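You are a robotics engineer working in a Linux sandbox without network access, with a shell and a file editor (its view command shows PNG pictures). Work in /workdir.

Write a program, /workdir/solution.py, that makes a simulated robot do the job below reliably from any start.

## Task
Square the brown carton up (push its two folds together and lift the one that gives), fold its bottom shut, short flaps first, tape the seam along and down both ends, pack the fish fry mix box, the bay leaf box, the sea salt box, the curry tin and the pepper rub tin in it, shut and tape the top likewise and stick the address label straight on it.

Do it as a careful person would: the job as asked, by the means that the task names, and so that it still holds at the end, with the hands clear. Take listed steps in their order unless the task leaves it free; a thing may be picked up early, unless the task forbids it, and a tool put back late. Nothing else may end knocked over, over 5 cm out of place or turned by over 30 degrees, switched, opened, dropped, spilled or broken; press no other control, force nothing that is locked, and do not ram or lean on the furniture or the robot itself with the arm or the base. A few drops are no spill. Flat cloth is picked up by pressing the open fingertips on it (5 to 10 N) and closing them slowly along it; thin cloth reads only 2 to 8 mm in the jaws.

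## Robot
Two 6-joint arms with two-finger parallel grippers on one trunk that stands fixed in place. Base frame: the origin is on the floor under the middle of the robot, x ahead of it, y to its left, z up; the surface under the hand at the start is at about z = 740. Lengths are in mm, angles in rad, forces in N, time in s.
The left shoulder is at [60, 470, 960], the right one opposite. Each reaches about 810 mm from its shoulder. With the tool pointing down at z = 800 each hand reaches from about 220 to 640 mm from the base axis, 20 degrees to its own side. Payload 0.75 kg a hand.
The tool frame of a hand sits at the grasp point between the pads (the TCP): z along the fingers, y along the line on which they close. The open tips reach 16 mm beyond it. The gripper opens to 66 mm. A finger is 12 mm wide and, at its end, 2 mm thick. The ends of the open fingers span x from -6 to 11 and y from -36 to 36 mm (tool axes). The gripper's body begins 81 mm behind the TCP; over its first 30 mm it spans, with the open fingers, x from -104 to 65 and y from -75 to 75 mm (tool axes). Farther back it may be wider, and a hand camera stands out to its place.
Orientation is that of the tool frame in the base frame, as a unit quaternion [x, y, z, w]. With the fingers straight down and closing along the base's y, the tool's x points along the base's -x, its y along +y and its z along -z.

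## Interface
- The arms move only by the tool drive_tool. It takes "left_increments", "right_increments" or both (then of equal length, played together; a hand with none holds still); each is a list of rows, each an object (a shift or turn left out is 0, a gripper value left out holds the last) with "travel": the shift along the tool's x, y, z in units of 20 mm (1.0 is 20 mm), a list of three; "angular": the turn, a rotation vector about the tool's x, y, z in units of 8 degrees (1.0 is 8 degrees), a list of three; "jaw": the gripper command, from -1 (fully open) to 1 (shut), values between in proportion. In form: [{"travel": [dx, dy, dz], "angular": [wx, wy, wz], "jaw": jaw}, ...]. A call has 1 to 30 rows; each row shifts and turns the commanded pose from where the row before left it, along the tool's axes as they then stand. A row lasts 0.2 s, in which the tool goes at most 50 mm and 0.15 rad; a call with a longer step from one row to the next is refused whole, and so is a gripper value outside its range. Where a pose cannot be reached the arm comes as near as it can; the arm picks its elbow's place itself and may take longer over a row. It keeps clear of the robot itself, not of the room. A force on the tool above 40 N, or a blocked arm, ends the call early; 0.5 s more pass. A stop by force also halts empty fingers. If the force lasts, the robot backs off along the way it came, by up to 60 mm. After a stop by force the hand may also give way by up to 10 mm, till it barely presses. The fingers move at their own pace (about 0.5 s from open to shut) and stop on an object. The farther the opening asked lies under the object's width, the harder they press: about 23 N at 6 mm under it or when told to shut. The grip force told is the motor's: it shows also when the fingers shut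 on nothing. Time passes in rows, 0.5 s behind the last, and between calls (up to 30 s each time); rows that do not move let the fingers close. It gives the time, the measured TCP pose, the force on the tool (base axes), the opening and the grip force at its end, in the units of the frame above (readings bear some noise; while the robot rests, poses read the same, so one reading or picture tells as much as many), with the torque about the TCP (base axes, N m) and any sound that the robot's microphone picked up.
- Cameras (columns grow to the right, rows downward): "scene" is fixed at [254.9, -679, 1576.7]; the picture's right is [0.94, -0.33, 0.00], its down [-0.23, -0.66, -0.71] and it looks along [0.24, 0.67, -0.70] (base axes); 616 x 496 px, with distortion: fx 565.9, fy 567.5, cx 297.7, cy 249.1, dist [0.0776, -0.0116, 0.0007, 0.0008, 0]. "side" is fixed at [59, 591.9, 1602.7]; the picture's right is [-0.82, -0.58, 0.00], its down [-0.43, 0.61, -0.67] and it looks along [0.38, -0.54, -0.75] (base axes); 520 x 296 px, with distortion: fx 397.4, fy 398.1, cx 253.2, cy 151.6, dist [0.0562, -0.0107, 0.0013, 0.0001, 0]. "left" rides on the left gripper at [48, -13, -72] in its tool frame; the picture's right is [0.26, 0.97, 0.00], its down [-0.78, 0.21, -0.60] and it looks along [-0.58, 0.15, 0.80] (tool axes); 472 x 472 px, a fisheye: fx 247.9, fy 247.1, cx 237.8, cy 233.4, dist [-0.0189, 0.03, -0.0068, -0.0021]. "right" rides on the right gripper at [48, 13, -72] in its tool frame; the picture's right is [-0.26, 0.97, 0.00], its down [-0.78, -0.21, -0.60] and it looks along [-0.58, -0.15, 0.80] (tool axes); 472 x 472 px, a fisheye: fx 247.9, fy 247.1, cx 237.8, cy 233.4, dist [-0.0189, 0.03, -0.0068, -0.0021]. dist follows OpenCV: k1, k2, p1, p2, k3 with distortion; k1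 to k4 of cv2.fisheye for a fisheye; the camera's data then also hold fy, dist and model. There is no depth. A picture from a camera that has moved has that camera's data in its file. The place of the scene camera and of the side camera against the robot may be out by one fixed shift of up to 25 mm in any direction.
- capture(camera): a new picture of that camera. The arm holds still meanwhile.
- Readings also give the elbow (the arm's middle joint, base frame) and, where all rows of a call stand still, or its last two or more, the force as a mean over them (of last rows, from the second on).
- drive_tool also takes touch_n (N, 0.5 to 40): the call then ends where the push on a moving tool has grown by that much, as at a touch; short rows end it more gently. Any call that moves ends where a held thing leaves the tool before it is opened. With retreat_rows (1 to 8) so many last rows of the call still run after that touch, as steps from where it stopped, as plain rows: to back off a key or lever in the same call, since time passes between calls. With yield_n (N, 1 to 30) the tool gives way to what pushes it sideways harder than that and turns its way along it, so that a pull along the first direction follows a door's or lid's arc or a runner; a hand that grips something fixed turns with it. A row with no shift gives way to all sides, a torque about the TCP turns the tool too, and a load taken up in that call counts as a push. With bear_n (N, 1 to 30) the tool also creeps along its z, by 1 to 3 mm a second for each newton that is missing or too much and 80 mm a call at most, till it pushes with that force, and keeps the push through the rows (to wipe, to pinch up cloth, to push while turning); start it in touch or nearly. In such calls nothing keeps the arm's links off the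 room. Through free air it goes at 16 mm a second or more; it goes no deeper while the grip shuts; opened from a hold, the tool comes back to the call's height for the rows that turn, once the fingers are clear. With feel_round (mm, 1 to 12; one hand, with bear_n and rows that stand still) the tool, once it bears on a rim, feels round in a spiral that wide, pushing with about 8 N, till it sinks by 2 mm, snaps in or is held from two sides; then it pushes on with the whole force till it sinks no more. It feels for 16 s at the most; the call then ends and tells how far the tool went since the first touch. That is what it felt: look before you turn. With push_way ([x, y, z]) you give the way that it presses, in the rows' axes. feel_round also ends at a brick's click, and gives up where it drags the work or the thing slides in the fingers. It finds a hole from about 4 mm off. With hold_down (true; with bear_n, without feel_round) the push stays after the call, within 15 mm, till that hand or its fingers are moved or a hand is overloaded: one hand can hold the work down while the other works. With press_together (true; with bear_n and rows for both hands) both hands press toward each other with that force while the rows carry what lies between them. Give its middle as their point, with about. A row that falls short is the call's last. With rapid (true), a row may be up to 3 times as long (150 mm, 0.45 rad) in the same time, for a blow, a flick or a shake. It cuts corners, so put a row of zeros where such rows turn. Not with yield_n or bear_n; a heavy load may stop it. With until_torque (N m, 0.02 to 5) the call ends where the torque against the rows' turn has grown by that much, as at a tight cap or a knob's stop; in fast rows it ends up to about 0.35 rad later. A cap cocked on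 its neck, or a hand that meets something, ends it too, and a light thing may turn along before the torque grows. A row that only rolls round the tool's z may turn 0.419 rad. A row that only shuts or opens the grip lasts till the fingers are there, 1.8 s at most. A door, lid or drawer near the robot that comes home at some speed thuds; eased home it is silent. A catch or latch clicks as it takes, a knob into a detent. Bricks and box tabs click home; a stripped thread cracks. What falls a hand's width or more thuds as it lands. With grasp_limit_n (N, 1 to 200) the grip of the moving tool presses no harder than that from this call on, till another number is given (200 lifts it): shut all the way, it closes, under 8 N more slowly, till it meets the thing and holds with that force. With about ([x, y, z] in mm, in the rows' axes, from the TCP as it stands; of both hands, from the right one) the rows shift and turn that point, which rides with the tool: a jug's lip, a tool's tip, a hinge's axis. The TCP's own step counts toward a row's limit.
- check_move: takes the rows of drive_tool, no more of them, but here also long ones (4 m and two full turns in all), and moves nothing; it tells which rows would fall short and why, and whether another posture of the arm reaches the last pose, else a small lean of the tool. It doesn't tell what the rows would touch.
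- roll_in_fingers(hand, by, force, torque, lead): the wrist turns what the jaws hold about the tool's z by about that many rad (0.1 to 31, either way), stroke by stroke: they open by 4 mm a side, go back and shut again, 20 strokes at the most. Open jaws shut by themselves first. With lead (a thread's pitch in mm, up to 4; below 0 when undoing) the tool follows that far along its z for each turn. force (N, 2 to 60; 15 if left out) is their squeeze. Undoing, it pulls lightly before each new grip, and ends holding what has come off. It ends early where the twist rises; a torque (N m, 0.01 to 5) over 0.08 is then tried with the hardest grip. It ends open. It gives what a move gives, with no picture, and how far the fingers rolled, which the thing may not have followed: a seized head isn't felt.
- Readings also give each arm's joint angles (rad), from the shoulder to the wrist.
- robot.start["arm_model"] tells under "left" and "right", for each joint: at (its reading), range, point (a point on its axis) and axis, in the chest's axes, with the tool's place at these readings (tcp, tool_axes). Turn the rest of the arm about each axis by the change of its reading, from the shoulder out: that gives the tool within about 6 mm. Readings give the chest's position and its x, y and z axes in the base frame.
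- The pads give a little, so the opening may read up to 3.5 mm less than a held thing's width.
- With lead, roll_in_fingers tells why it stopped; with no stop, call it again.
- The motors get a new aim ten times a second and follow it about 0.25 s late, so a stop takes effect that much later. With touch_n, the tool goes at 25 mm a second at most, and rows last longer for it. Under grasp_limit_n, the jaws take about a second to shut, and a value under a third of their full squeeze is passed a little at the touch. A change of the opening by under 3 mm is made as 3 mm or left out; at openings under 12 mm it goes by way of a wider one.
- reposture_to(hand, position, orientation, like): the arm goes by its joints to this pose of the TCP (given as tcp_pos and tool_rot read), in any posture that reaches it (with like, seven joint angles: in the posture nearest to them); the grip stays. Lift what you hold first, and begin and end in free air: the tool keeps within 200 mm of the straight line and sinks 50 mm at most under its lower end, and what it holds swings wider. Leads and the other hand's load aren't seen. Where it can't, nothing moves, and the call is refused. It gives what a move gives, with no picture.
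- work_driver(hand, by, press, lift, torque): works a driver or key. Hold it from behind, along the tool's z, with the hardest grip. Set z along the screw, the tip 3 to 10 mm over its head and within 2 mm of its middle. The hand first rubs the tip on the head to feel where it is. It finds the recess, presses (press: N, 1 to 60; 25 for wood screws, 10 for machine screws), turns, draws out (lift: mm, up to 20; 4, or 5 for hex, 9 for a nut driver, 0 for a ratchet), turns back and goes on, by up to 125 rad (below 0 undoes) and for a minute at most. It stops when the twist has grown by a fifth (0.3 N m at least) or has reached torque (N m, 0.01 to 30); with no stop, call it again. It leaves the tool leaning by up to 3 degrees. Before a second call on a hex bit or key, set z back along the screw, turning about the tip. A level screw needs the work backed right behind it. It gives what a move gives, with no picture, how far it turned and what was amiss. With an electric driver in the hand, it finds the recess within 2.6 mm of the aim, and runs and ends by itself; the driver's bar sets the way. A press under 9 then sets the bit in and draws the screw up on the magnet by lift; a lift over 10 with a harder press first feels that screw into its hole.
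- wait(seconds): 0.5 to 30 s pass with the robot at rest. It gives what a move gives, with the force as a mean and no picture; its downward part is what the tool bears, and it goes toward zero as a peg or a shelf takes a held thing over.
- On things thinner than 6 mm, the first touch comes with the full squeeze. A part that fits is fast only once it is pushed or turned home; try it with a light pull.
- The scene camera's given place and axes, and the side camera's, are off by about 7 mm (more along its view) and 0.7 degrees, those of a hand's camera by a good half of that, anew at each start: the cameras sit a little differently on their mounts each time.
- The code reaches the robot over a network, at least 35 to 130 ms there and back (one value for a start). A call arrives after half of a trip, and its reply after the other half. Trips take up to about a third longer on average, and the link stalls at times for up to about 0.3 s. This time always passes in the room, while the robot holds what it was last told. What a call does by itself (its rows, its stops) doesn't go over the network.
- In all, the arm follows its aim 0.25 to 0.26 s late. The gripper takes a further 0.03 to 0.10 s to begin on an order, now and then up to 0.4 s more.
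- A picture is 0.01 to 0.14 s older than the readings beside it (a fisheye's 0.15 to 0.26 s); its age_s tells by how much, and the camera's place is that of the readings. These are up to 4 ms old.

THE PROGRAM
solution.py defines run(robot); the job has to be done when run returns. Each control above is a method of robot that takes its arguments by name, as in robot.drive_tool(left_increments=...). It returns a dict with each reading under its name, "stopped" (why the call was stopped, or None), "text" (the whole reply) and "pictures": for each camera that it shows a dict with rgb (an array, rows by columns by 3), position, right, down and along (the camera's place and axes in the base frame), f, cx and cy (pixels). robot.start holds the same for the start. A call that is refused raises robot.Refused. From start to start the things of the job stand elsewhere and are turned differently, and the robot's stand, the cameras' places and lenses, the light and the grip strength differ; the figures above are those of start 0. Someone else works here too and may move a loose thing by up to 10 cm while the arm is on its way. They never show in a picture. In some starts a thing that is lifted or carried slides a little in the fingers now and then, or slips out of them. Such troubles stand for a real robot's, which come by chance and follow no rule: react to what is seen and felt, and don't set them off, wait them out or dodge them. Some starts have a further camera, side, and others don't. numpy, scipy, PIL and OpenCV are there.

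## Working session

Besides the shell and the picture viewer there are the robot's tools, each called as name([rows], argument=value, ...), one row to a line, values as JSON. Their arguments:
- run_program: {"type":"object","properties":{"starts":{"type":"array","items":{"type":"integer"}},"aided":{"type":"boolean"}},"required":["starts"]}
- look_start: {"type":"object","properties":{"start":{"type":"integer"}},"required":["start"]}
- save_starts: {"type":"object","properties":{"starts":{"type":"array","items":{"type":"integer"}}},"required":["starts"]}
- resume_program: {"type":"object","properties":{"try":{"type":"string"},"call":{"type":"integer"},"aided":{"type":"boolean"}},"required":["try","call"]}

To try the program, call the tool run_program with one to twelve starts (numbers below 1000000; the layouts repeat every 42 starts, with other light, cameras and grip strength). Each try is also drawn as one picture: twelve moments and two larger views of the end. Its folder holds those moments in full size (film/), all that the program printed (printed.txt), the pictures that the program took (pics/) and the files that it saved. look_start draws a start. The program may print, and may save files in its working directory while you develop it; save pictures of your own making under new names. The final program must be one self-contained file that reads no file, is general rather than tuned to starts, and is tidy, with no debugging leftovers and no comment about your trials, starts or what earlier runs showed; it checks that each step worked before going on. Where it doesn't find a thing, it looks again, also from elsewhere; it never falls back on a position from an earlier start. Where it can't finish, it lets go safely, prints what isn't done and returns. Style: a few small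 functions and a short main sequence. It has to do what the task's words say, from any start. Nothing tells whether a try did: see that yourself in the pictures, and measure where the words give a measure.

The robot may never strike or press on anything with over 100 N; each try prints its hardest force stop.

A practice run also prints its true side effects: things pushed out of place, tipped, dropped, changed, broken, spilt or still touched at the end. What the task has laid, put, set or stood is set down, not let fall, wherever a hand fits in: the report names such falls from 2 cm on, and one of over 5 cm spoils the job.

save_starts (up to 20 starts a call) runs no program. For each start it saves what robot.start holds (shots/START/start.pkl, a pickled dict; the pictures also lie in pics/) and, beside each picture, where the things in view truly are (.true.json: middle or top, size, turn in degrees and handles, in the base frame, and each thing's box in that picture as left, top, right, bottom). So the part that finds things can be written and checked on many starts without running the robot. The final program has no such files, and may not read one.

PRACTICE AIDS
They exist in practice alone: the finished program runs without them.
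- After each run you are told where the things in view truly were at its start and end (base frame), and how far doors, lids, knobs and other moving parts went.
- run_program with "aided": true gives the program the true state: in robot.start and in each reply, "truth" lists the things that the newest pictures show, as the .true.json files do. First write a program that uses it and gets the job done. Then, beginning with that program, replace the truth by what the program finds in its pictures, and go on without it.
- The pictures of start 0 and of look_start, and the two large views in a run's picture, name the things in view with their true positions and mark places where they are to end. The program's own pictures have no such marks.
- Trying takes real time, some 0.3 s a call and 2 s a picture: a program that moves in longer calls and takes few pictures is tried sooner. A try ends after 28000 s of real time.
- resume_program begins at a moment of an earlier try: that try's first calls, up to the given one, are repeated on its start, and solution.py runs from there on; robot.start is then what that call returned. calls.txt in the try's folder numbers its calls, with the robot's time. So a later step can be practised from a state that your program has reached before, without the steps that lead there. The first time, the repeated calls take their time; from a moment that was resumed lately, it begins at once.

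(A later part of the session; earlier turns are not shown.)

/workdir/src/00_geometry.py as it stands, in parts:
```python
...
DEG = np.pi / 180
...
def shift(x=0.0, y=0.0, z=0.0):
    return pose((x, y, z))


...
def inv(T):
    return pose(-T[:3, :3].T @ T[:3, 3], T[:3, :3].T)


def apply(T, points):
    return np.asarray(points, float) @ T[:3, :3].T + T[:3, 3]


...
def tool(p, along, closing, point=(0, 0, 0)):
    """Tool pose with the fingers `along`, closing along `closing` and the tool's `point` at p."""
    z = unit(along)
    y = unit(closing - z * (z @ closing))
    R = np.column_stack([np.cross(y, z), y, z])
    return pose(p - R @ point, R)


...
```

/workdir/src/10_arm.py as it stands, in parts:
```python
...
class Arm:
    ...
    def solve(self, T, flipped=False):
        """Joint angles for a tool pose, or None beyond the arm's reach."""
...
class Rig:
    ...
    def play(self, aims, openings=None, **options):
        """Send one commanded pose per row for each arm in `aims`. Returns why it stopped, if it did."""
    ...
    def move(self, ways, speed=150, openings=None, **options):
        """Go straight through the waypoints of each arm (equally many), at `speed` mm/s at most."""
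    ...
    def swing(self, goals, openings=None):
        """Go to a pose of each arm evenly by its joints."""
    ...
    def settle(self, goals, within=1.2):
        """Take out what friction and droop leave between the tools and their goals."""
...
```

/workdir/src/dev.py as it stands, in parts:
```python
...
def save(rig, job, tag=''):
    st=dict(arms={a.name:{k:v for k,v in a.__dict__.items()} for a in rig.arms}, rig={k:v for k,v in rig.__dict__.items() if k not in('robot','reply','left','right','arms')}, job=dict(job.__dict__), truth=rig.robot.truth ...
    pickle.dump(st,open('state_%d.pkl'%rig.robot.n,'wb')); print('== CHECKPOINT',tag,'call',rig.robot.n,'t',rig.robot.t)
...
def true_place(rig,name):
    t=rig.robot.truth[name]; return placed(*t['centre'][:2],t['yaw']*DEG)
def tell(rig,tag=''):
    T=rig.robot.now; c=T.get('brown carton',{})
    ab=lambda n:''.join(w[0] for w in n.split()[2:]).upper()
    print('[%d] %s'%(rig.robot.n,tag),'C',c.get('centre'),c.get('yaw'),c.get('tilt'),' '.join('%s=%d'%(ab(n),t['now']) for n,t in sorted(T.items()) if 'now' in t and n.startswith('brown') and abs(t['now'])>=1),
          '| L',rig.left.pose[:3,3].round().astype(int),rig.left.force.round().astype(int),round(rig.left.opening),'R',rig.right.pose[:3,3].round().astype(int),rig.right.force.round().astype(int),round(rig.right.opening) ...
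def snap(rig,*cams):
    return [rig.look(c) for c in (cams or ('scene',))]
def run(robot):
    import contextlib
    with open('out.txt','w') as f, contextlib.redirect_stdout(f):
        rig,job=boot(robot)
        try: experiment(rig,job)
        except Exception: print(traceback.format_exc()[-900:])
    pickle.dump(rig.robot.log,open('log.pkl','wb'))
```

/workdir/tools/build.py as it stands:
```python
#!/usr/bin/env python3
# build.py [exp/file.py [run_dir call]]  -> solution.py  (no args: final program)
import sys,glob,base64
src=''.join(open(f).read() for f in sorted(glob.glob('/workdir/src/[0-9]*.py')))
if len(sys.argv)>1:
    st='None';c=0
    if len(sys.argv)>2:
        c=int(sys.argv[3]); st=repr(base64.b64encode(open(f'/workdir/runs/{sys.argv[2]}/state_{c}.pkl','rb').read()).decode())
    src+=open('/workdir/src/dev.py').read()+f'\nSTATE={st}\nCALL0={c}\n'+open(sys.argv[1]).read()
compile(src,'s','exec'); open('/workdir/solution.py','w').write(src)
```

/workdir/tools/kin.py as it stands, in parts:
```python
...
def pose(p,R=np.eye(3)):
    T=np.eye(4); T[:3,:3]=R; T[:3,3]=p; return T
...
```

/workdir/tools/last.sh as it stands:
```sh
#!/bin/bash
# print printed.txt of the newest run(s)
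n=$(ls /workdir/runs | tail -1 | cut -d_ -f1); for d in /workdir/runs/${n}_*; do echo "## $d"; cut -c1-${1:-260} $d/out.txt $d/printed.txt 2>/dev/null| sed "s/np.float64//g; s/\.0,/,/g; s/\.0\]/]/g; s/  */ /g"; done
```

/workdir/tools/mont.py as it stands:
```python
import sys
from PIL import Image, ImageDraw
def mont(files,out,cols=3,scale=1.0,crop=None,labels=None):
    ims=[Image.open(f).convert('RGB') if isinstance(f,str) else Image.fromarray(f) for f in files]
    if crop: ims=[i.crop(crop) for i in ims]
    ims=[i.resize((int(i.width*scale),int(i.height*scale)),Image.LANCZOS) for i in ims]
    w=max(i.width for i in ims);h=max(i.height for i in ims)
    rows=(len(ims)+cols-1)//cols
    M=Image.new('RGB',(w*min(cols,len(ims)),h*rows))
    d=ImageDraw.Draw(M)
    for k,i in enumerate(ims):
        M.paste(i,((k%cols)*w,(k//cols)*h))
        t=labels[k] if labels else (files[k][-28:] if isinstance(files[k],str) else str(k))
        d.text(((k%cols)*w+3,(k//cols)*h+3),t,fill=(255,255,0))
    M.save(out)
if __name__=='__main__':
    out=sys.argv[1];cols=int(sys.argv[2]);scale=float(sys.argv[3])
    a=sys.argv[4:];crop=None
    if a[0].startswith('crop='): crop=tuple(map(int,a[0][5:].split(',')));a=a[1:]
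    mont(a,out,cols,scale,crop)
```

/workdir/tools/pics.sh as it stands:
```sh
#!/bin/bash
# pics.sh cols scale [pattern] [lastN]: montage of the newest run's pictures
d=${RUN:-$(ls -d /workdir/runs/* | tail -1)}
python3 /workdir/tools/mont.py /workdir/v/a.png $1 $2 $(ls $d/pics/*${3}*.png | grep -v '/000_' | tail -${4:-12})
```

View /workdir/v/a.png

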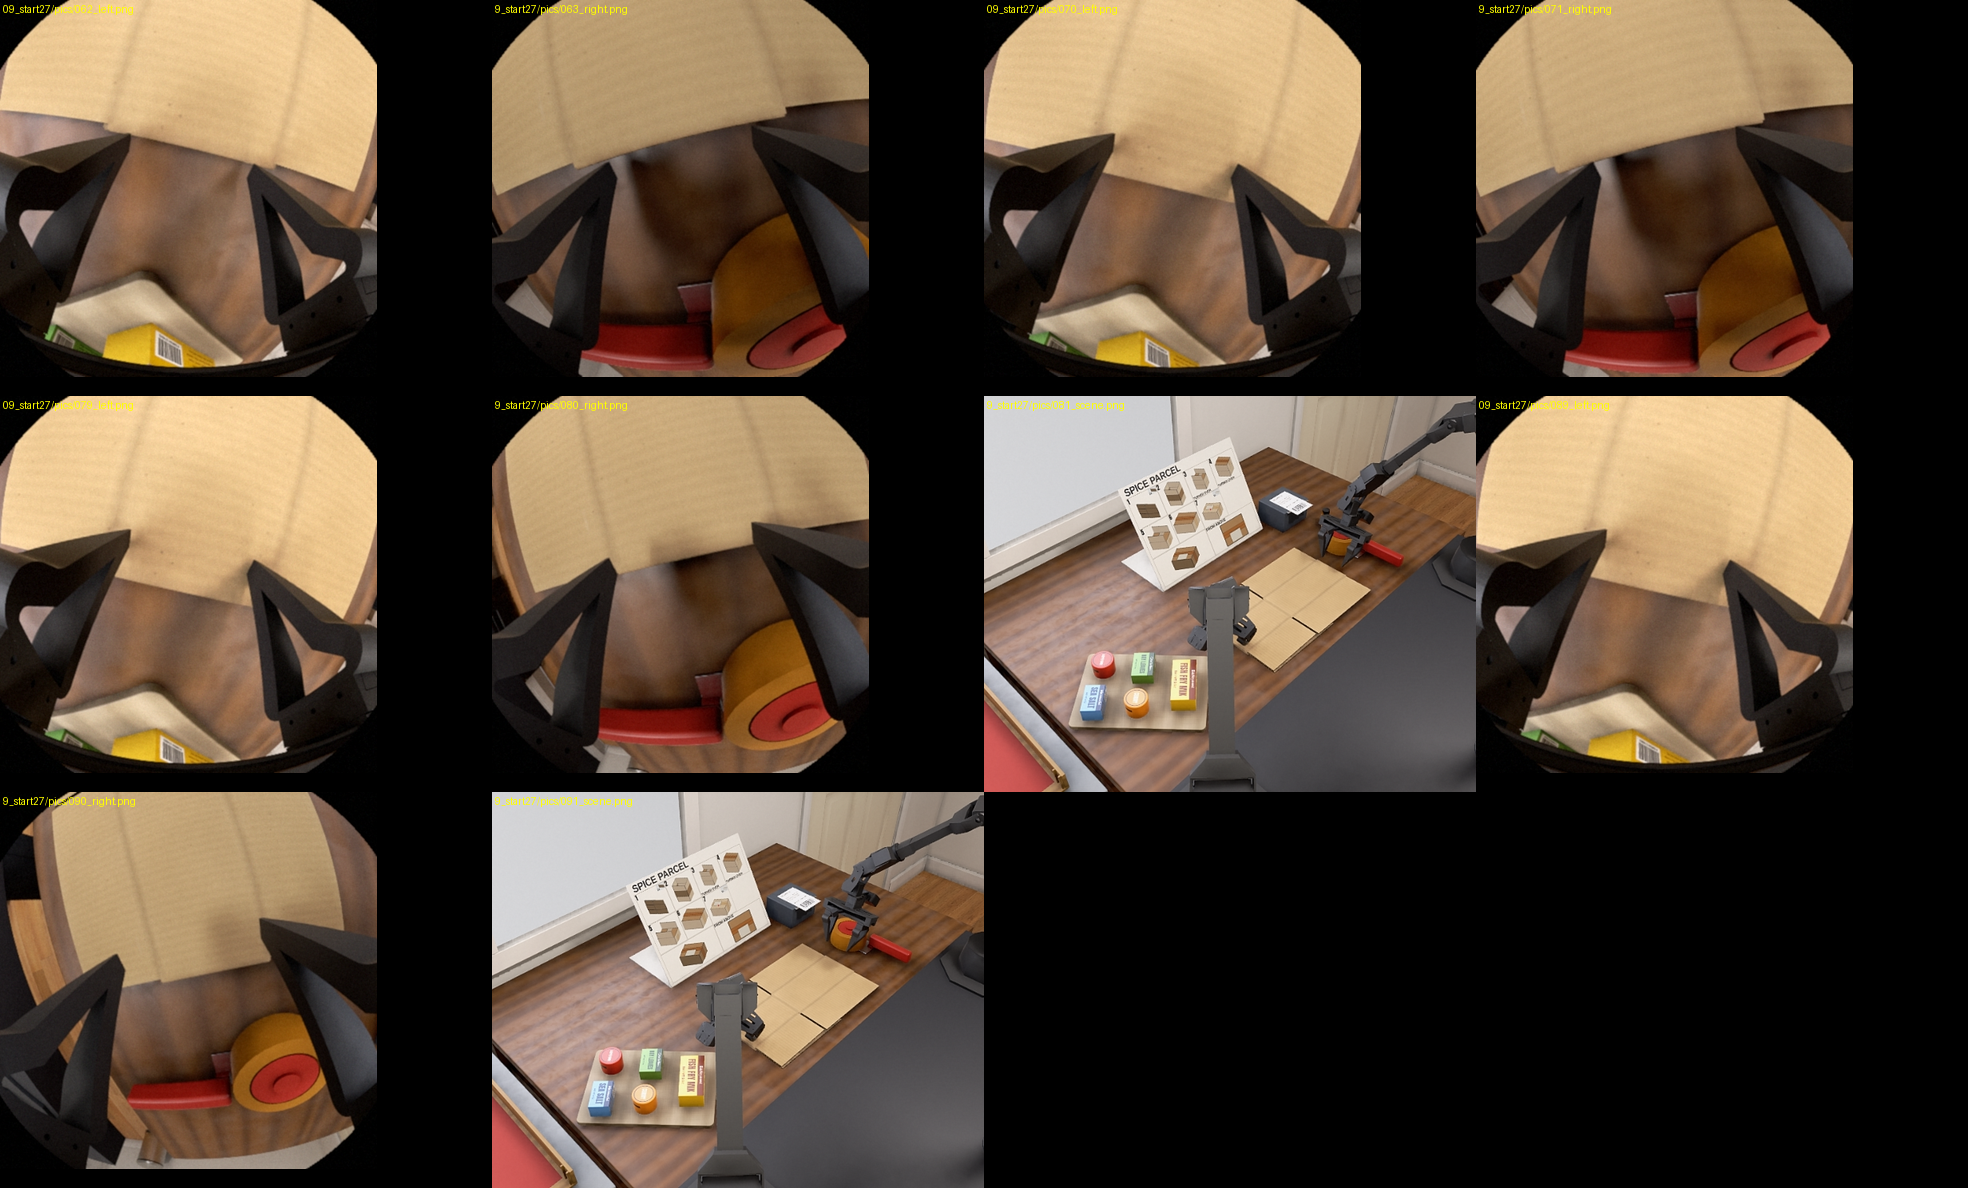

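```bash
cd /workdir; cat > exp/sq2.py <<'E'
def experiment(rig,job):
    L,R=rig.arms
    F=job.flat
    def hand(s,a,z,lean):
        return F@tool(np.array([a,0,z]),(s*np.sin(lean*DEG),0,-np.cos(lean*DEG)),s*Y,(-3,0,16))
    print(hand(1,-132,150,10)[:3,0],L.solve(hand(1,-132,0,10)),R.solve(hand(-1,302,0,20)))
    rig.swing({L:hand(1,-132,150,12),R:hand(-1,302,150,20)})
    g={L:hand(1,-128,12,12),R:hand(-1,302,12,20)}
    rig.move(g); rig.settle(g); tell(rig,'above')
    rig.move({L:hand(1,-128,-3,12)}); rig.settle({R:hand(-1,302,7.5,20)}); tell(rig,'down'); snap(rig,L,R); save(rig,job,'down')
    def step(l,r):
        rig.play({a:[pose(F[:3,:3]@np.array(d,float))@a.aim]*3 for a,d in((L,l),(R,r))})
        tell(rig,np.array([apply(inv(F)@a.pose,(-3,0,16))[[0,2]] for a in rig.arms]).ravel())
    step((0,0,0),(-16,0,0))
    for k in range(4): step((0,0,0),(-4,0,0))
    snap(rig,L,R)
    for k in range(6): step((0,0,0),(-2,0,6))
    snap(rig,L,R,'scene')
    for k in range(6): step((0,0,0),(-5,0,10))
    snap(rig,L,R,'scene')
E
python3 tools/build.py exp/sq2.py 006_start27 39
```

```text
(no output)
```

resume_program(try="006_start27", call=39, aided=true)

```text
start 27: the program ran to its end; ended at 89 s after 38 calls; force stops 0; side effects: parcel right is still touched; parcel left is still touched; picture: runs/010_start27/film.png
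truly, at the start (base frame, mm): brown carton middle [395.0, -45.0, 742.0], turned -90.0 degrees; fish fry mix box middle [375.0, 275.0, 772.0], turned 135.0 degrees; brown carton inside top [350.0, -45.0, 828.0], turned -90.0 degrees; bay leaf box middle [482.0, 306.0, 767.0], turned 135.0 degrees; sea salt box middle [483.0, 446.0, 769.0], turned 135.0 degrees; curry tin middle [412.0, 383.0, 772.0], turned 132.0 degrees; pepper rub tin middle [554.0, 368.0, 772.0], turned 132.0 degrees; address label middle [639.0, -430.0, 815.0], turned -90.0 degrees; brown carton front bottom flap middle [301.0, -45.0, 742.0], turned to 0.0 degrees (shut 90.0, open 0.0); brown carton left bottom flap middle [305.0, -10.0, 749.0], turned to 0.0 degrees (shut 90.0, open 0.0); brown carton left wall middle [395.0, -10.0, 749.0], turned to 2.0 degrees (shut 90.0, open 0.0); brown carton back bottom flap middle [301.0, -215.0, 752.0], turned to 0.0 degrees (shut 90.0, open 0.0); brown carton back wall middle [395.0, -215.0, 752.0], turned to 178.0 degrees (shut 90.0, open 0.0); seasoning board middle [445.0, 339.0, 746.0], turned 132.0 degrees; brown carton left top flap middle [485.0, -10.0, 749.0], turned to 0.0 degrees (shut 90.0, open 0.0); brown carton front top flap middle [489.0, -45.0, 742.0], turned to 0.0 degrees (shut 90.0, open 0.0)
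truly, at the end (base frame, mm): brown carton middle [402.0, -28.0, 768.0], turned -91.0 degrees; fish fry mix box middle [375.0, 275.0, 772.0], turned 135.0 degrees; brown carton inside top [359.0, -9.0, 853.0], turned -91.0 degrees; bay leaf box middle [482.0, 306.0, 767.0], turned 135.0 degrees; sea salt box middle [483.0, 446.0, 769.0], turned 135.0 degrees; curry tin middle [412.0, 383.0, 772.0], turned 132.0 degrees; pepper rub tin middle [554.0, 368.0, 772.0], turned 132.0 degrees; address label middle [639.0, -430.0, 815.0], turned -90.0 degrees; brown carton left wall middle [403.0, 7.0, 767.0], turned to 2.0 degrees (shut 90.0, open 0.0); brown carton right wall middle [398.0, -228.0, 814.0], turned to 2.0 degrees (shut 90.0, open 0.0); brown carton left top flap middle [493.0, 6.0, 766.0], turned to -0.3 degrees (shut 90.0, open 0.0); brown carton left bottom flap middle [313.0, 9.0, 768.0], turned to 0.0 degrees (shut 90.0, open 0.0); brown carton back wall middle [399.0, -192.0, 813.0], turned to 178.0 degrees (shut 90.0, open 0.0); brown carton right top flap middle [488.0, -230.0, 812.0], turned to -0.0 degrees (shut 90.0, open 0.0); brown carton right bottom flap middle [308.0, -226.0, 815.0], turned to -0.0 degrees (shut 90.0, open 0.0); red tape gun middle [409.0, -449.0, 769.0], turned 0.0 degrees
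truly, parts that move: brown carton front bottom flap turns from 90 (shut) to 0 (open) degrees: 0 at the start, 0 to 0 on the way, 0 at the end; brown carton left bottom flap turns from 90 (shut) to 0 (open) degrees: 0 at the start, 0 to 0 on the way, 0 at the end; brown carton left wall turns from 90 (shut) to 0 (open) degrees: 2 at the start, 2 to 2 on the way, 2 at the end; brown carton back bottom flap turns from 90 (shut) to 0 (open) degrees: 0 at the start, 0 to 0 on the way, 0 at the end; brown carton back wall turns from 90 (shut) to 0 (open) degrees: 178 at the start, 178 to 178 on the way, 178 at the end; brown carton left top flap turns from 90 (shut) to 0 (open) degrees: 0 at the start, -0.3 to 0 on the way, -0.3 at the end; brown carton front top flap turns from 90 (shut) to 0 (open) degrees: 0 at the start, 0 to 0 on the way, 0 at the end; brown carton back top flap turns from 90 (shut) to 0 (open) degrees: 0 at the start, 0 to 0 on the way, 0 at the end
```

```bash
cd /workdir; tools/last.sh; tools/pics.sh 3 0.7 "" 6
```

```text
## /workdir/runs/010_start27
[-0. 1. -0.2] [ 0.8 0.7 1.5 0.2 0.8 -0.9] [ 0.1 0.5 2.2 0.7 0.6 -2. ]
[45] above C [395, -45, 742] -90.0 0 BW=178 LW=2 | L [390 92 765] [-5 4 0] 66 R [ 392 -354 764] [ 3 1 -1] 66
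[50] down C [395, -45, 742] -90.0 0 BW=178 LW=2 | L [393 92 758] [-7 9 11] 66 R [ 394 -353 763] [-6 2 9] 66
== CHECKPOINT down call 52 t 67.2
[53] [-129.9 3.3 291.4 4.4] C [395, -45, 742] -90.0 0 BW=178 LW=2 RW=2 | L [393 92 758] [-8 7 12] 66 R [ 391 -344 758] [-5 -2 4] 66
[54] [-129.9 3.3 288.4 4.1] C [396, -43, 742] -91.0 0 BW=178 LW=2 RW=2 | L [393 92 758] [-8 8 13] 66 R [ 391 -341 758] [-5 -3 2] 66
[55] [-129.9 3.3 284.2 4. ] C [397, -39, 742] -91.0 0 BW=178 LW=2 RW=2 | L [393 92 758] [-7 8 13] 66 R [ 390 -336 758] [-5 -2 4] 66
[56] [-128.9 3.7 282.1 4.1] C [398, -38, 742] -91.0 0 BW=178 LW=2 RW=2 | L [396 91 759] [-5 6 8] 66 R [ 391 -334 758] [-5 -4 3] 66
[57] [-130.1 3.5 281.3 3.8] C [398, -37, 742] -91.0 0 BW=178 LW=2 RW=2 | L [397 92 759] [-5 6 9] 66 R [ 391 -333 758] [-6 -5 2] 66
[60] [-130.8 3.7 280.7 3.8] C [398, -36, 742] -91.0 0 BW=178 LW=2 RW=2 | L [398 93 759] [-4 7 9] 66 R [ 390 -333 758] [-2 -4 -4] 66
[61] [-131.3 3.3 280.2 8.5] C [398, -36, 744] -91.0 1 BW=178 LW=2 RW=2 | L [399 94 758] [-3 7 9] 66 R [ 389 -332 763] [ 0 -5 -7] 66
[62] [-131.8 3.6 279.5 13.8] C [398, -35, 745] -91.0 2 BW=178 LW=2 RW=2 | L [400 94 759] [-3 7 9] 66 R [ 389 -332 768] [-1 -5 -5] 66
[63] [-132.6 3.6 278.5 19.6] C [398, -35, 747] -91.0 2 BW=178 LW=2 RW=2 | L [401 95 759] [-3 6 9] 66 R [ 389 -331 774] [-1 -7 -6] 66
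[64] [-133.2 3.6 277.2 25. ] C [398, -34, 749] -91.0 3 BW=178 LW=2 RW=2 | L [402 96 759] [-4 6 10] 66 R [ 389 -329 779] [-1 -7 -6] 66
[65] [-133.4 3.5 276.6 31.6] C [398, -33, 751] -91.0 4 BW=178 LW=2 RW=2 | L [402 96 759] [-3 6 10] 66 R [ 389 -329 786] [-1 -8 -7] 66
[69] [-134.9 3.6 274.4 41.7] C [400, -32, 754] -91.0 5 BW=178 LW=2 RW=2 | L [403 97 759] [-2 6 10] 66 R [ 390 -326 796] [ 0 -8 -5] 66
[70] [-136.2 3.4 272. 50.7] C [401, -30, 756] -92.0 7 BW=178 LW=2 RW=2 | L [404 99 758] [-2 8 11] 66 R [ 391 -324 805] [-2 -9 -5] 66
[71] [-136.5 3.4 270.5 60.2] C [401, -30, 759] -91.0 8 BW=178 LW=2 RW=2 | L [404 99 758] [-1 7 10] 66 R [ 392 -322 814] [ -2 -13 -4] 66
[72] [-136.5 3.4 268.7 70. ] C [401, -29, 762] -91.0 10 BW=178 LW=2 RW=2 | L [404 99 758] [-2 8 10] 66 R [ 394 -321 824] [ 0 -15 -5] 66
[73] [-136.6 3.4 266.8 80.1] C [402, -29, 765] -91.0 11 BW=178 LW=2 RW=2 | L [404 99 758] [-1 7 12] 66 R [ 394 -319 834] [ 0 -16 -2] 66
[74] [-136.6 3.4 265. 88.4] C [402, -28, 768] -91.0 12 BW=178 LW=2 RW=2 | L [404 99 758] [-2 7 11] 66 R [ 395 -317 843] [ -2 -17 -2] 66
```

```bash
cd /workdir; sed -i "s/        except Exception: print(traceback.format_exc()\[-900:\])/&\n        save(rig,job,'end')/" src/dev.py
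cat > exp/sq3.py <<'E'
def experiment(rig,job):
    L,R=rig.arms
    F=job.flat
    def step(l,r):
        rig.play({a:[pose(F[:3,:3]@np.array(d,float))@a.aim]*3 for a,d in((L,l),(R,r))})
        tell(rig,np.array([apply(inv(F)@a.pose,(-3,0,16))[[0,2]] for a in rig.arms]).ravel())
    step((5,0,0),(-20,0,0))
    step((4,0,0),(-8,0,0))
    step((4,0,0),(-4,0,20))
    for k in range(10): step((2,0,0),(-5,0,3))
    snap(rig,L,R,'scene')
E
python3 tools/build.py exp/sq3.py 010_start27 52
```

```text
(no output)
```

resume_program(try="010_start27", call=52, aided=true)

```text
start 27: the program ran to its end; ended at 84 s after 16 calls; force stops 0; side effects: parcel right is still touched; parcel back is still touched; parcel left is still touched; picture: runs/011_start27/film.png
truly, at the start (base frame, mm): brown carton middle [395.0, -45.0, 742.0], turned -90.0 degrees; fish fry mix box middle [375.0, 275.0, 772.0], turned 135.0 degrees; brown carton inside top [350.0, -45.0, 828.0], turned -90.0 degrees; bay leaf box middle [482.0, 306.0, 767.0], turned 135.0 degrees; sea salt box middle [483.0, 446.0, 769.0], turned 135.0 degrees; curry tin middle [412.0, 383.0, 772.0], turned 132.0 degrees; pepper rub tin middle [554.0, 368.0, 772.0], turned 132.0 degrees; address label middle [639.0, -430.0, 815.0], turned -90.0 degrees; brown carton front bottom flap middle [301.0, -45.0, 742.0], turned to 0.0 degrees (shut 90.0, open 0.0); brown carton left bottom flap middle [305.0, -10.0, 749.0], turned to 0.0 degrees (shut 90.0, open 0.0); brown carton left wall middle [395.0, -10.0, 749.0], turned to 2.0 degrees (shut 90.0, open 0.0); brown carton back bottom flap middle [301.0, -215.0, 752.0], turned to 0.0 degrees (shut 90.0, open 0.0); brown carton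 back wall middle [395.0, -215.0, 752.0], turned to 178.0 degrees (shut 90.0, open 0.0); seasoning board middle [445.0, 339.0, 746.0], turned 132.0 degrees; brown carton left top flap middle [485.0, -10.0, 749.0], turned to 0.0 degrees (shut 90.0, open 0.0); brown carton front top flap middle [489.0, -45.0, 742.0], turned to 0.0 degrees (shut 90.0, open 0.0)
truly, at the end (base frame, mm): brown carton middle [414.0, -34.0, 753.0], turned -93.0 degrees; fish fry mix box middle [375.0, 275.0, 772.0], turned 135.0 degrees; brown carton inside top [371.0, -24.0, 840.0], turned -93.0 degrees; bay leaf box middle [482.0, 306.0, 767.0], turned 135.0 degrees; sea salt box middle [483.0, 446.0, 769.0], turned 135.0 degrees; curry tin middle [412.0, 383.0, 772.0], turned 132.0 degrees; pepper rub tin middle [554.0, 368.0, 772.0], turned 132.0 degrees; address label middle [639.0, -430.0, 815.0], turned -90.0 degrees; brown carton left wall middle [416.0, 2.0, 757.0], turned to 2.1 degrees (shut 90.0, open 0.0); brown carton right wall middle [405.0, -238.0, 775.0], turned to 2.1 degrees (shut 90.0, open 0.0); brown carton left top flap middle [506.0, -2.0, 756.0], turned to -0.5 degrees (shut 90.0, open 0.0); red tape gun middle [409.0, -450.0, 769.0], turned 0.0 degrees; brown carton back wall middle [407.0, -202.0, 779.0], turned to 178.0 degrees (shut 90.0, open 0.0); brown carton right top flap middle [495.0, -242.0, 774.0], turned to 0.0 degrees (shut 90.0, open 0.0); brown carton right bottom flap middle [315.0, -233.0, 777.0], turned to -0.0 degrees (shut 90.0, open 0.0); brown carton left bottom flap middle [326.0, 6.0, 758.0], turned to 0.0 degrees (shut 90.0, open 0.0)
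truly, parts that move: brown carton front bottom flap turns from 90 (shut) to 0 (open) degrees: 0 at the start, 0 to 0 on the way, 0 at the end; brown carton left bottom flap turns from 90 (shut) to 0 (open) degrees: 0 at the start, 0 to 0 on the way, 0 at the end; brown carton left wall turns from 90 (shut) to 0 (open) degrees: 2 at the start, 2 to 2.1 on the way, 2.1 at the end; brown carton back bottom flap turns from 90 (shut) to 0 (open) degrees: 0 at the start, 0 to 0 on the way, 0 at the end; brown carton back wall turns from 90 (shut) to 0 (open) degrees: 178 at the start, 178 to 178 on the way, 178 at the end; brown carton left top flap turns from 90 (shut) to 0 (open) degrees: 0 at the start, -0.5 to 0 on the way, -0.5 at the end; brown carton front top flap turns from 90 (shut) to 0 (open) degrees: 0 at the start, 0 to 0.8 on the way, 0.8 at the end; brown carton back top flap turns from 90 (shut) to 0 (open) degrees: 0 at the start, 0 to 0 on the way, 0 at the end
```

```bash
cd /workdir; tools/last.sh; tools/pics.sh 3 0.7 "" 3
```

```text
## /workdir/runs/011_start27
[53] [-128.1 3. 287.6 3.7] C [396, -42, 742] -91.0 0 BW=178 LW=2 RW=2 | L [395 90 758] [-11 12 13] 66 R [ 390 -340 758] [-6 -2 3] 66
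[54] [-125.4 3.4 285.3 3.7] C [397, -41, 742] -91.0 0 BW=178 LW=2 RW=2 | L [400 88 758] [-5 9 10] 66 R [ 392 -337 758] [-8 -6 2] 66
[55] [-124.2 3.7 285.9 16.5] C [397, -42, 746] -91.0 2 BW=178 LW=2 RW=2 | L [404 86 759] [-6 12 11] 66 R [ 390 -338 771] [ 2 -7 -6] 66
[56] [-123.9 3.6 286.7 18.3] C [399, -43, 747] -91.0 2 BW=178 LW=2 RW=2 | L [406 86 759] [-5 12 12] 66 R [ 390 -339 772] [ -1 -11 -6] 66
[57] [-125.1 3.3 285.2 21. ] C [400, -42, 748] -91.0 3 BW=178 LW=2 RW=2 | L [407 87 758] [-5 16 12] 66 R [ 391 -337 775] [ -2 -12 -5] 66
[58] [-126.2 3.5 284.1 23.4] C [402, -41, 748] -92.0 3 BW=178 LW=2 RW=2 | L [410 88 759] [-6 17 13] 66 R [ 392 -336 778] [ -2 -14 -5] 66
[59] [-127.4 3.4 282.8 25.4] C [404, -40, 749] -92.0 3 BW=178 LW=2 RW=2 | L [412 89 759] [-7 19 16] 66 R [ 393 -335 780] [ -2 -16 -6] 66
[60] [-128.7 3.3 281.5 27.9] C [406, -38, 750] -92.0 4 BW=178 LW=2 RW=2 | L [415 91 758] [-6 20 16] 66 R [ 394 -333 782] [ 0 -18 -7] 66
[61] [-130. 3.4 280. 30.5] C [408, -37, 750] -92.0 4 BW=178 LW=2 RW=2 | L [417 92 759] [-6 22 16] 66 R [ 395 -332 785] [ -3 -20 -5] 66
[62] [-131.1 3.1 279.1 32.7] C [409, -36, 751] -92.0 4 BW=178 LW=2 RW=2 | L [419 93 758] [-8 25 19] 66 R [ 396 -331 787] [ -1 -22 -6] 66
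[63] [-132. 3.4 278.2 35.8] C [411, -35, 752] -92.0 5 BW=178 LW=2 RW=2 | L [420 94 759] [-8 25 19] 66 R [ 397 -330 790] [ -2 -24 -5] 66
[64] [-133.3 3.1 276.6 38. ] C [413, -34, 753] -93.0 5 BW=178 LW=2 RW=2 | L [423 95 758] [-8 28 19] 66 R [ 398 -328 792] [ -2 -26 -5] 66
[65] [-133.4 3. 276.4 40.5] C [414, -34, 753] -93.0 5 BW=178 LW=2 RW=2 | L [424 95 758] [-9 30 21] 66 R [ 400 -328 795] [ -2 -30 -4] 66
== CHECKPOINT end call 68 t 83.2
```

```bash
cd /workdir
cat > exp/sq4.py <<'E'
def experiment(rig,job):
    L,R=rig.arms
    def step(l,r):
        s=rig.play({a:[pose(F[:3,:3]@np.array(d,float))@a.aim]*2 for a,d in((L,l),(R,r))})
        T=rig.robot.now; th=T.get('brown carton left wall',{}).get('now',T.get('brown carton right wall',{}).get('now'))
        print('  ',np.array([apply(inv(F)@a.pose,pt)[[0,2]] for a in rig.arms]).ravel(),L.force.round(),R.force.round(),th,T['brown carton']['tilt'])
        return th
    first=True
    for mode,ll,lr,zl,zr in(('blade',24,24,-1,3),('blade',35,40,1,9),('two',22,35,-1,10.5)):
        F=true_place(rig,'brown carton'); F=shift(-2,1)@F
        pt=(4,0,16) if mode=='blade' else (-3,0,16)
        def hand(s,a,z,lean):
            return F@tool(np.array([a,0,z]),(s*np.sin(lean*DEG),0,-np.cos(lean*DEG)),-X*(1) if mode=='blade' else s*Y,pt)
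        if not first: rig.move({a:shift(z=120)@a.goal for a in rig.arms})
        first=False; op=0 if mode=='blade' else 66
        print(mode,L.solve(hand(1,-132,0,ll)),R.solve(hand(-1,302,0,lr)))
        rig.swing({L:hand(1,-132,150,ll),R:hand(-1,302,150,lr)},openings={L:op,R:op})
        g={L:hand(1,-128,16,ll),R:hand(-1,299,18,lr)}
        rig.move(g); rig.settle(g)
        rig.move({L:hand(1,-128,zl+(0 if mode=='blade' else 3),ll)}); rig.settle({R:hand(-1,299,zr,lr)}); tell(rig,'down')
        step((8,0,0),(-12,0,0)); step((6,0,0),(-8,0,0)); step((4,0,0),(-4,0,12))
        for k in range(8):
            th=step((4,0,0),(-4,0,3))
            if th>6 or max(np.linalg.norm(a.force) for a in rig.arms)>34: break
        snap(rig,L,R)
        if th>6: return
        rig.move({L:hand(1,-135,6,ll),R:hand(-1,305,14,lr)},speed=40)
E
python3 tools/build.py exp/sq4.py 006_start27 39
```

```text
(no output)
```

resume_program(try="006_start27", call=39, aided=true)

```text
start 27: the program ran to its end; ended at 126 s after 68 calls; force stops 2, the hardest at 47 N; side effects: parcel left is still touched; picture: runs/012_start27/film.png
truly, at the start (base frame, mm): brown carton middle [395.0, -45.0, 742.0], turned -90.0 degrees; fish fry mix box middle [375.0, 275.0, 772.0], turned 135.0 degrees; brown carton inside top [350.0, -45.0, 828.0], turned -90.0 degrees; bay leaf box middle [482.0, 306.0, 767.0], turned 135.0 degrees; sea salt box middle [483.0, 446.0, 769.0], turned 135.0 degrees; curry tin middle [412.0, 383.0, 772.0], turned 132.0 degrees; pepper rub tin middle [554.0, 368.0, 772.0], turned 132.0 degrees; address label middle [639.0, -430.0, 815.0], turned -90.0 degrees; brown carton front bottom flap middle [301.0, -45.0, 742.0], turned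 to 0.0 degrees (shut 90.0, open 0.0); brown carton left bottom flap middle [305.0, -10.0, 749.0], turned to 0.0 degrees (shut 90.0, open 0.0); brown carton left wall middle [395.0, -10.0, 749.0], turned to 2.0 degrees (shut 90.0, open 0.0); brown carton back bottom flap middle [301.0, -215.0, 752.0], turned to 0.0 degrees (shut 90.0, open 0.0); brown carton back wall middle [395.0, -215.0, 752.0], turned to 178.0 degrees (shut 90.0, open 0.0); seasoning board middle [445.0, 339.0, 746.0], turned 132.0 degrees; brown carton left top flap middle [485.0, -10.0, 749.0], turned to 0.0 degrees (shut 90.0, open 0.0); brown carton front top flap middle [489.0, -45.0, 742.0], turned to 0.0 degrees (shut 90.0, open 0.0)
truly, at the end (base frame, mm): brown carton middle [397.0, 40.0, 742.0], turned -90.0 degrees; fish fry mix box middle [375.0, 275.0, 772.0], turned 135.0 degrees; brown carton inside top [352.0, 40.0, 828.0], turned -90.0 degrees; bay leaf box middle [482.0, 306.0, 767.0], turned 135.0 degrees; sea salt box middle [483.0, 446.0, 769.0], turned 135.0 degrees; curry tin middle [412.0, 383.0, 772.0], turned 132.0 degrees; pepper rub tin middle [554.0, 368.0, 772.0], turned 132.0 degrees; address label middle [639.0, -430.0, 815.0], turned -90.0 degrees; brown carton left wall middle [397.0, 75.0, 749.0], turned to 2.0 degrees (shut 90.0, open 0.0); brown carton left top flap middle [487.0, 76.0, 749.0], turned to 0.1 degrees (shut 90.0, open 0.0); brown carton left bottom flap middle [307.0, 75.0, 748.0], turned to 0.1 degrees (shut 90.0, open 0.0); brown carton front top flap middle [491.0, 41.0, 742.0], turned to 0.1 degrees (shut 90.0, open 0.0); brown carton front bottom flap middle [303.0, 40.0, 742.0], turned to 0.1 degrees (shut 90.0, open 0.0); red tape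 gun middle [418.0, -459.0, 769.0], turned -1.0 degrees; brown carton right wall middle [398.0, -165.0, 745.0], turned to 2.0 degrees (shut 90.0, open 0.0); brown carton right top flap middle [487.0, -164.0, 745.0], turned to -0.1 degrees (shut 90.0, open 0.0)
truly, parts that move: brown carton front bottom flap turns from 90 (shut) to 0 (open) degrees: 0 at the start, 0 to 0.2 on the way, 0.1 at the end; brown carton left bottom flap turns from 90 (shut) to 0 (open) degrees: 0 at the start, 0 to 0.1 on the way, 0.1 at the end; brown carton left wall turns from 90 (shut) to 0 (open) degrees: 2 at the start, 2 to 2 on the way, 2 at the end; brown carton back bottom flap turns from 90 (shut) to 0 (open) degrees: 0 at the start, 0 to 0.2 on the way, 0.2 at the end; brown carton back wall turns from 90 (shut) to 0 (open) degrees: 178 at the start, 178 to 178 on the way, 178 at the end; brown carton left top flap turns from 90 (shut) to 0 (open) degrees: 0 at the start, 0 to 0.1 on the way, 0.1 at the end; brown carton front top flap turns from 90 (shut) to 0 (open) degrees: 0 at the start, 0 to 0.1 on the way, 0.1 at the end; brown carton back top flap turns from 90 (shut) to 0 (open) degrees: 0 at the start, 0 to 0.1 on the way, 0.1 at the end
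```

```bash
cd /workdir; tools/last.sh; tools/pics.sh 3 0.7 "" 6
```

```text
## /workdir/runs/012_start27
blade [0.7 0.7 1.7 0.6 0.6 0.2] [ 0.1 0.5 2.1 0.8 0.6 -0.6]
[50] down C [395, -45, 742] -90.0 0 BW=178 LW=2 | L [398 91 756] [-3 1 3] 0 R [ 397 -349 757] [-6 1 2] 0
 [-124.6 1.3 290.9 2.7] [-6. 6. 4.] [-5. -2. 4.] 2.0 0
 [-123. 1. 290.7 2.3] [-8. 12. 8.] [-7. -6. 4.] 2.0 0
 [-121.4 1.1 291.8 6.2] [-8. 13. 9.] [-0. -8. -6.] 2.0 0
 [-120.5 1.2 292.6 8.8] [-9. 16. 10.] [ 0. -10. -6.] 2.0 1
 [-119.7 0.9 293.2 11.1] [-10. 19. 12.] [ -1. -14. -6.] 2.0 1
 [-119. 1.2 294. 13.1] [-10. 22. 13.] [ -2. -16. -6.] 2.0 1
 [-118.6 1.1 294.4 16.2] [-10. 24. 15.] [ -2. -19. -5.] 2.0 2
 [-118.3 1. 294.9 18.5] [-12. 26. 16.] [ -3. -22. -6.] 2.0 2
 [-117.3 1. 295.2 20.6] [-12. 28. 17.] [ -3. -23. -6.] 2.0 3
blade [ 0.6 0.7 1.7 1.1 0.6 -0.3] [-0. 0.6 2.1 1.1 0.8 -1. ]
 [66] STOPPED stopped in row 1 (right hand): the force on the tool passed its limit at 47
 [68] STOPPED stopped in row 1 (right hand): the force on the tool passed its limit at 40
[68] down C [402, -42, 742] -91.0 0 BW=178 LW=2 RW=2 | L [410 94 762] [ 2 -1 -1] 0 R [ 409 -347 786] [1 0 3] 0
 [-120.4 10.9 285.8 34.5] [-6. 5. 4.] [ 1. -2. 4.] 2.0 0
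 [-115.3 11.7 277.2 34.1] [-4. 5. 3.] [-1. -1. 2.] 2.0 0
 [-111.3 11.2 273.4 40.1] [-6. 5. 3.] [ 4. -0. -6.] 2.0 0
 [-108. 11. 269. 43.3] [-6. 5. 4.] [ 4. -0. -6.] 2.0 0
 [-103. 11.2 265.3 46.1] [-6. 6. 3.] [ 2. -1. -6.] 2.0 0
 [-99.6 11.4 260.9 48.8] [-5. 5. 4.] [ 1. -0. -6.] 2.0 0
 [-95.8 11.5 256.9 52.4] [-6. 7. 4.] [ 0. -0. -5.] 2.0 0
 [-92.4 10.9 252.9 55.2] [-6. 6. 3.] [-1. -2. -5.] 2.0 0
 [-87.8 11.5 248.9 57.2] [-7. 5. 3.] [-2. -1. -5.] 2.0 0
 [-84.1 11.7 245.3 59.8] [-6. 6. 2.] [-1. -1. -5.] 2.0 0
 [-80.2 12.3 241.1 64.1] [-7. 7. 3.] [-0. -0. -5.] 2.0 0
two [ 0.6 0.6 1.8 0.6 0.6 -1.4] [ 0.1 0.6 2.1 1.1 0.7 -2.4]
[93] down C [401, 0, 742] -90.0 0 BW=178 LW=2 | L [401 136 767] [-4 2 2] 66 R [ 400 -309 762] [-6 0 3] 66
 [-120.2 12.4 290.6 10.5] [-5. 6. 2.] [-5. -2. 3.] 2.0 0
 [-115.4 12.6 284.2 9.1] [-7. 5. 4.] [-6. -2. 3.] 2.0 0
 [-114.8 12.5 284.7 13.7] [-7. 8. 5.] [ 1. -3. -6.] 2.0 1
 [-114.4 12.1 285. 15.4] [-8. 12. 8.] [-0. -6. -6.] 2.0 1
 [-113.9 11.9 285.3 16.9] [-9. 14. 9.] [-2. -9. -6.] 2.0 1
 [-106.2 14.1 276.6 20.8] [-5. 7. 6.] [-0. -6. -6.] 2.0 2
 [-99.7 15.1 272.5 24.5] [-6. 8. 6.] [-2. -5. -6.] 2.0 2
 [-96.8 15.8 269.5 27.2] [-5. 10. 8.] [-2. -7. -7.] 2.0 3
 [-93. 16.5 267.6 29. ] [-6. 10. 7.] [-1. -8. -6.] 2.0 3
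 [-90.3 16.8 265.9 31. ] [-5. 11. 9.] [-2. -9. -7.] 2.0 3
 [-87.2 17.9 263.3 33.6] [-5. 11. 10.] [ -2. -11. -6.] 2.0 4
== CHECKPOINT end call 107 t 125.6
```

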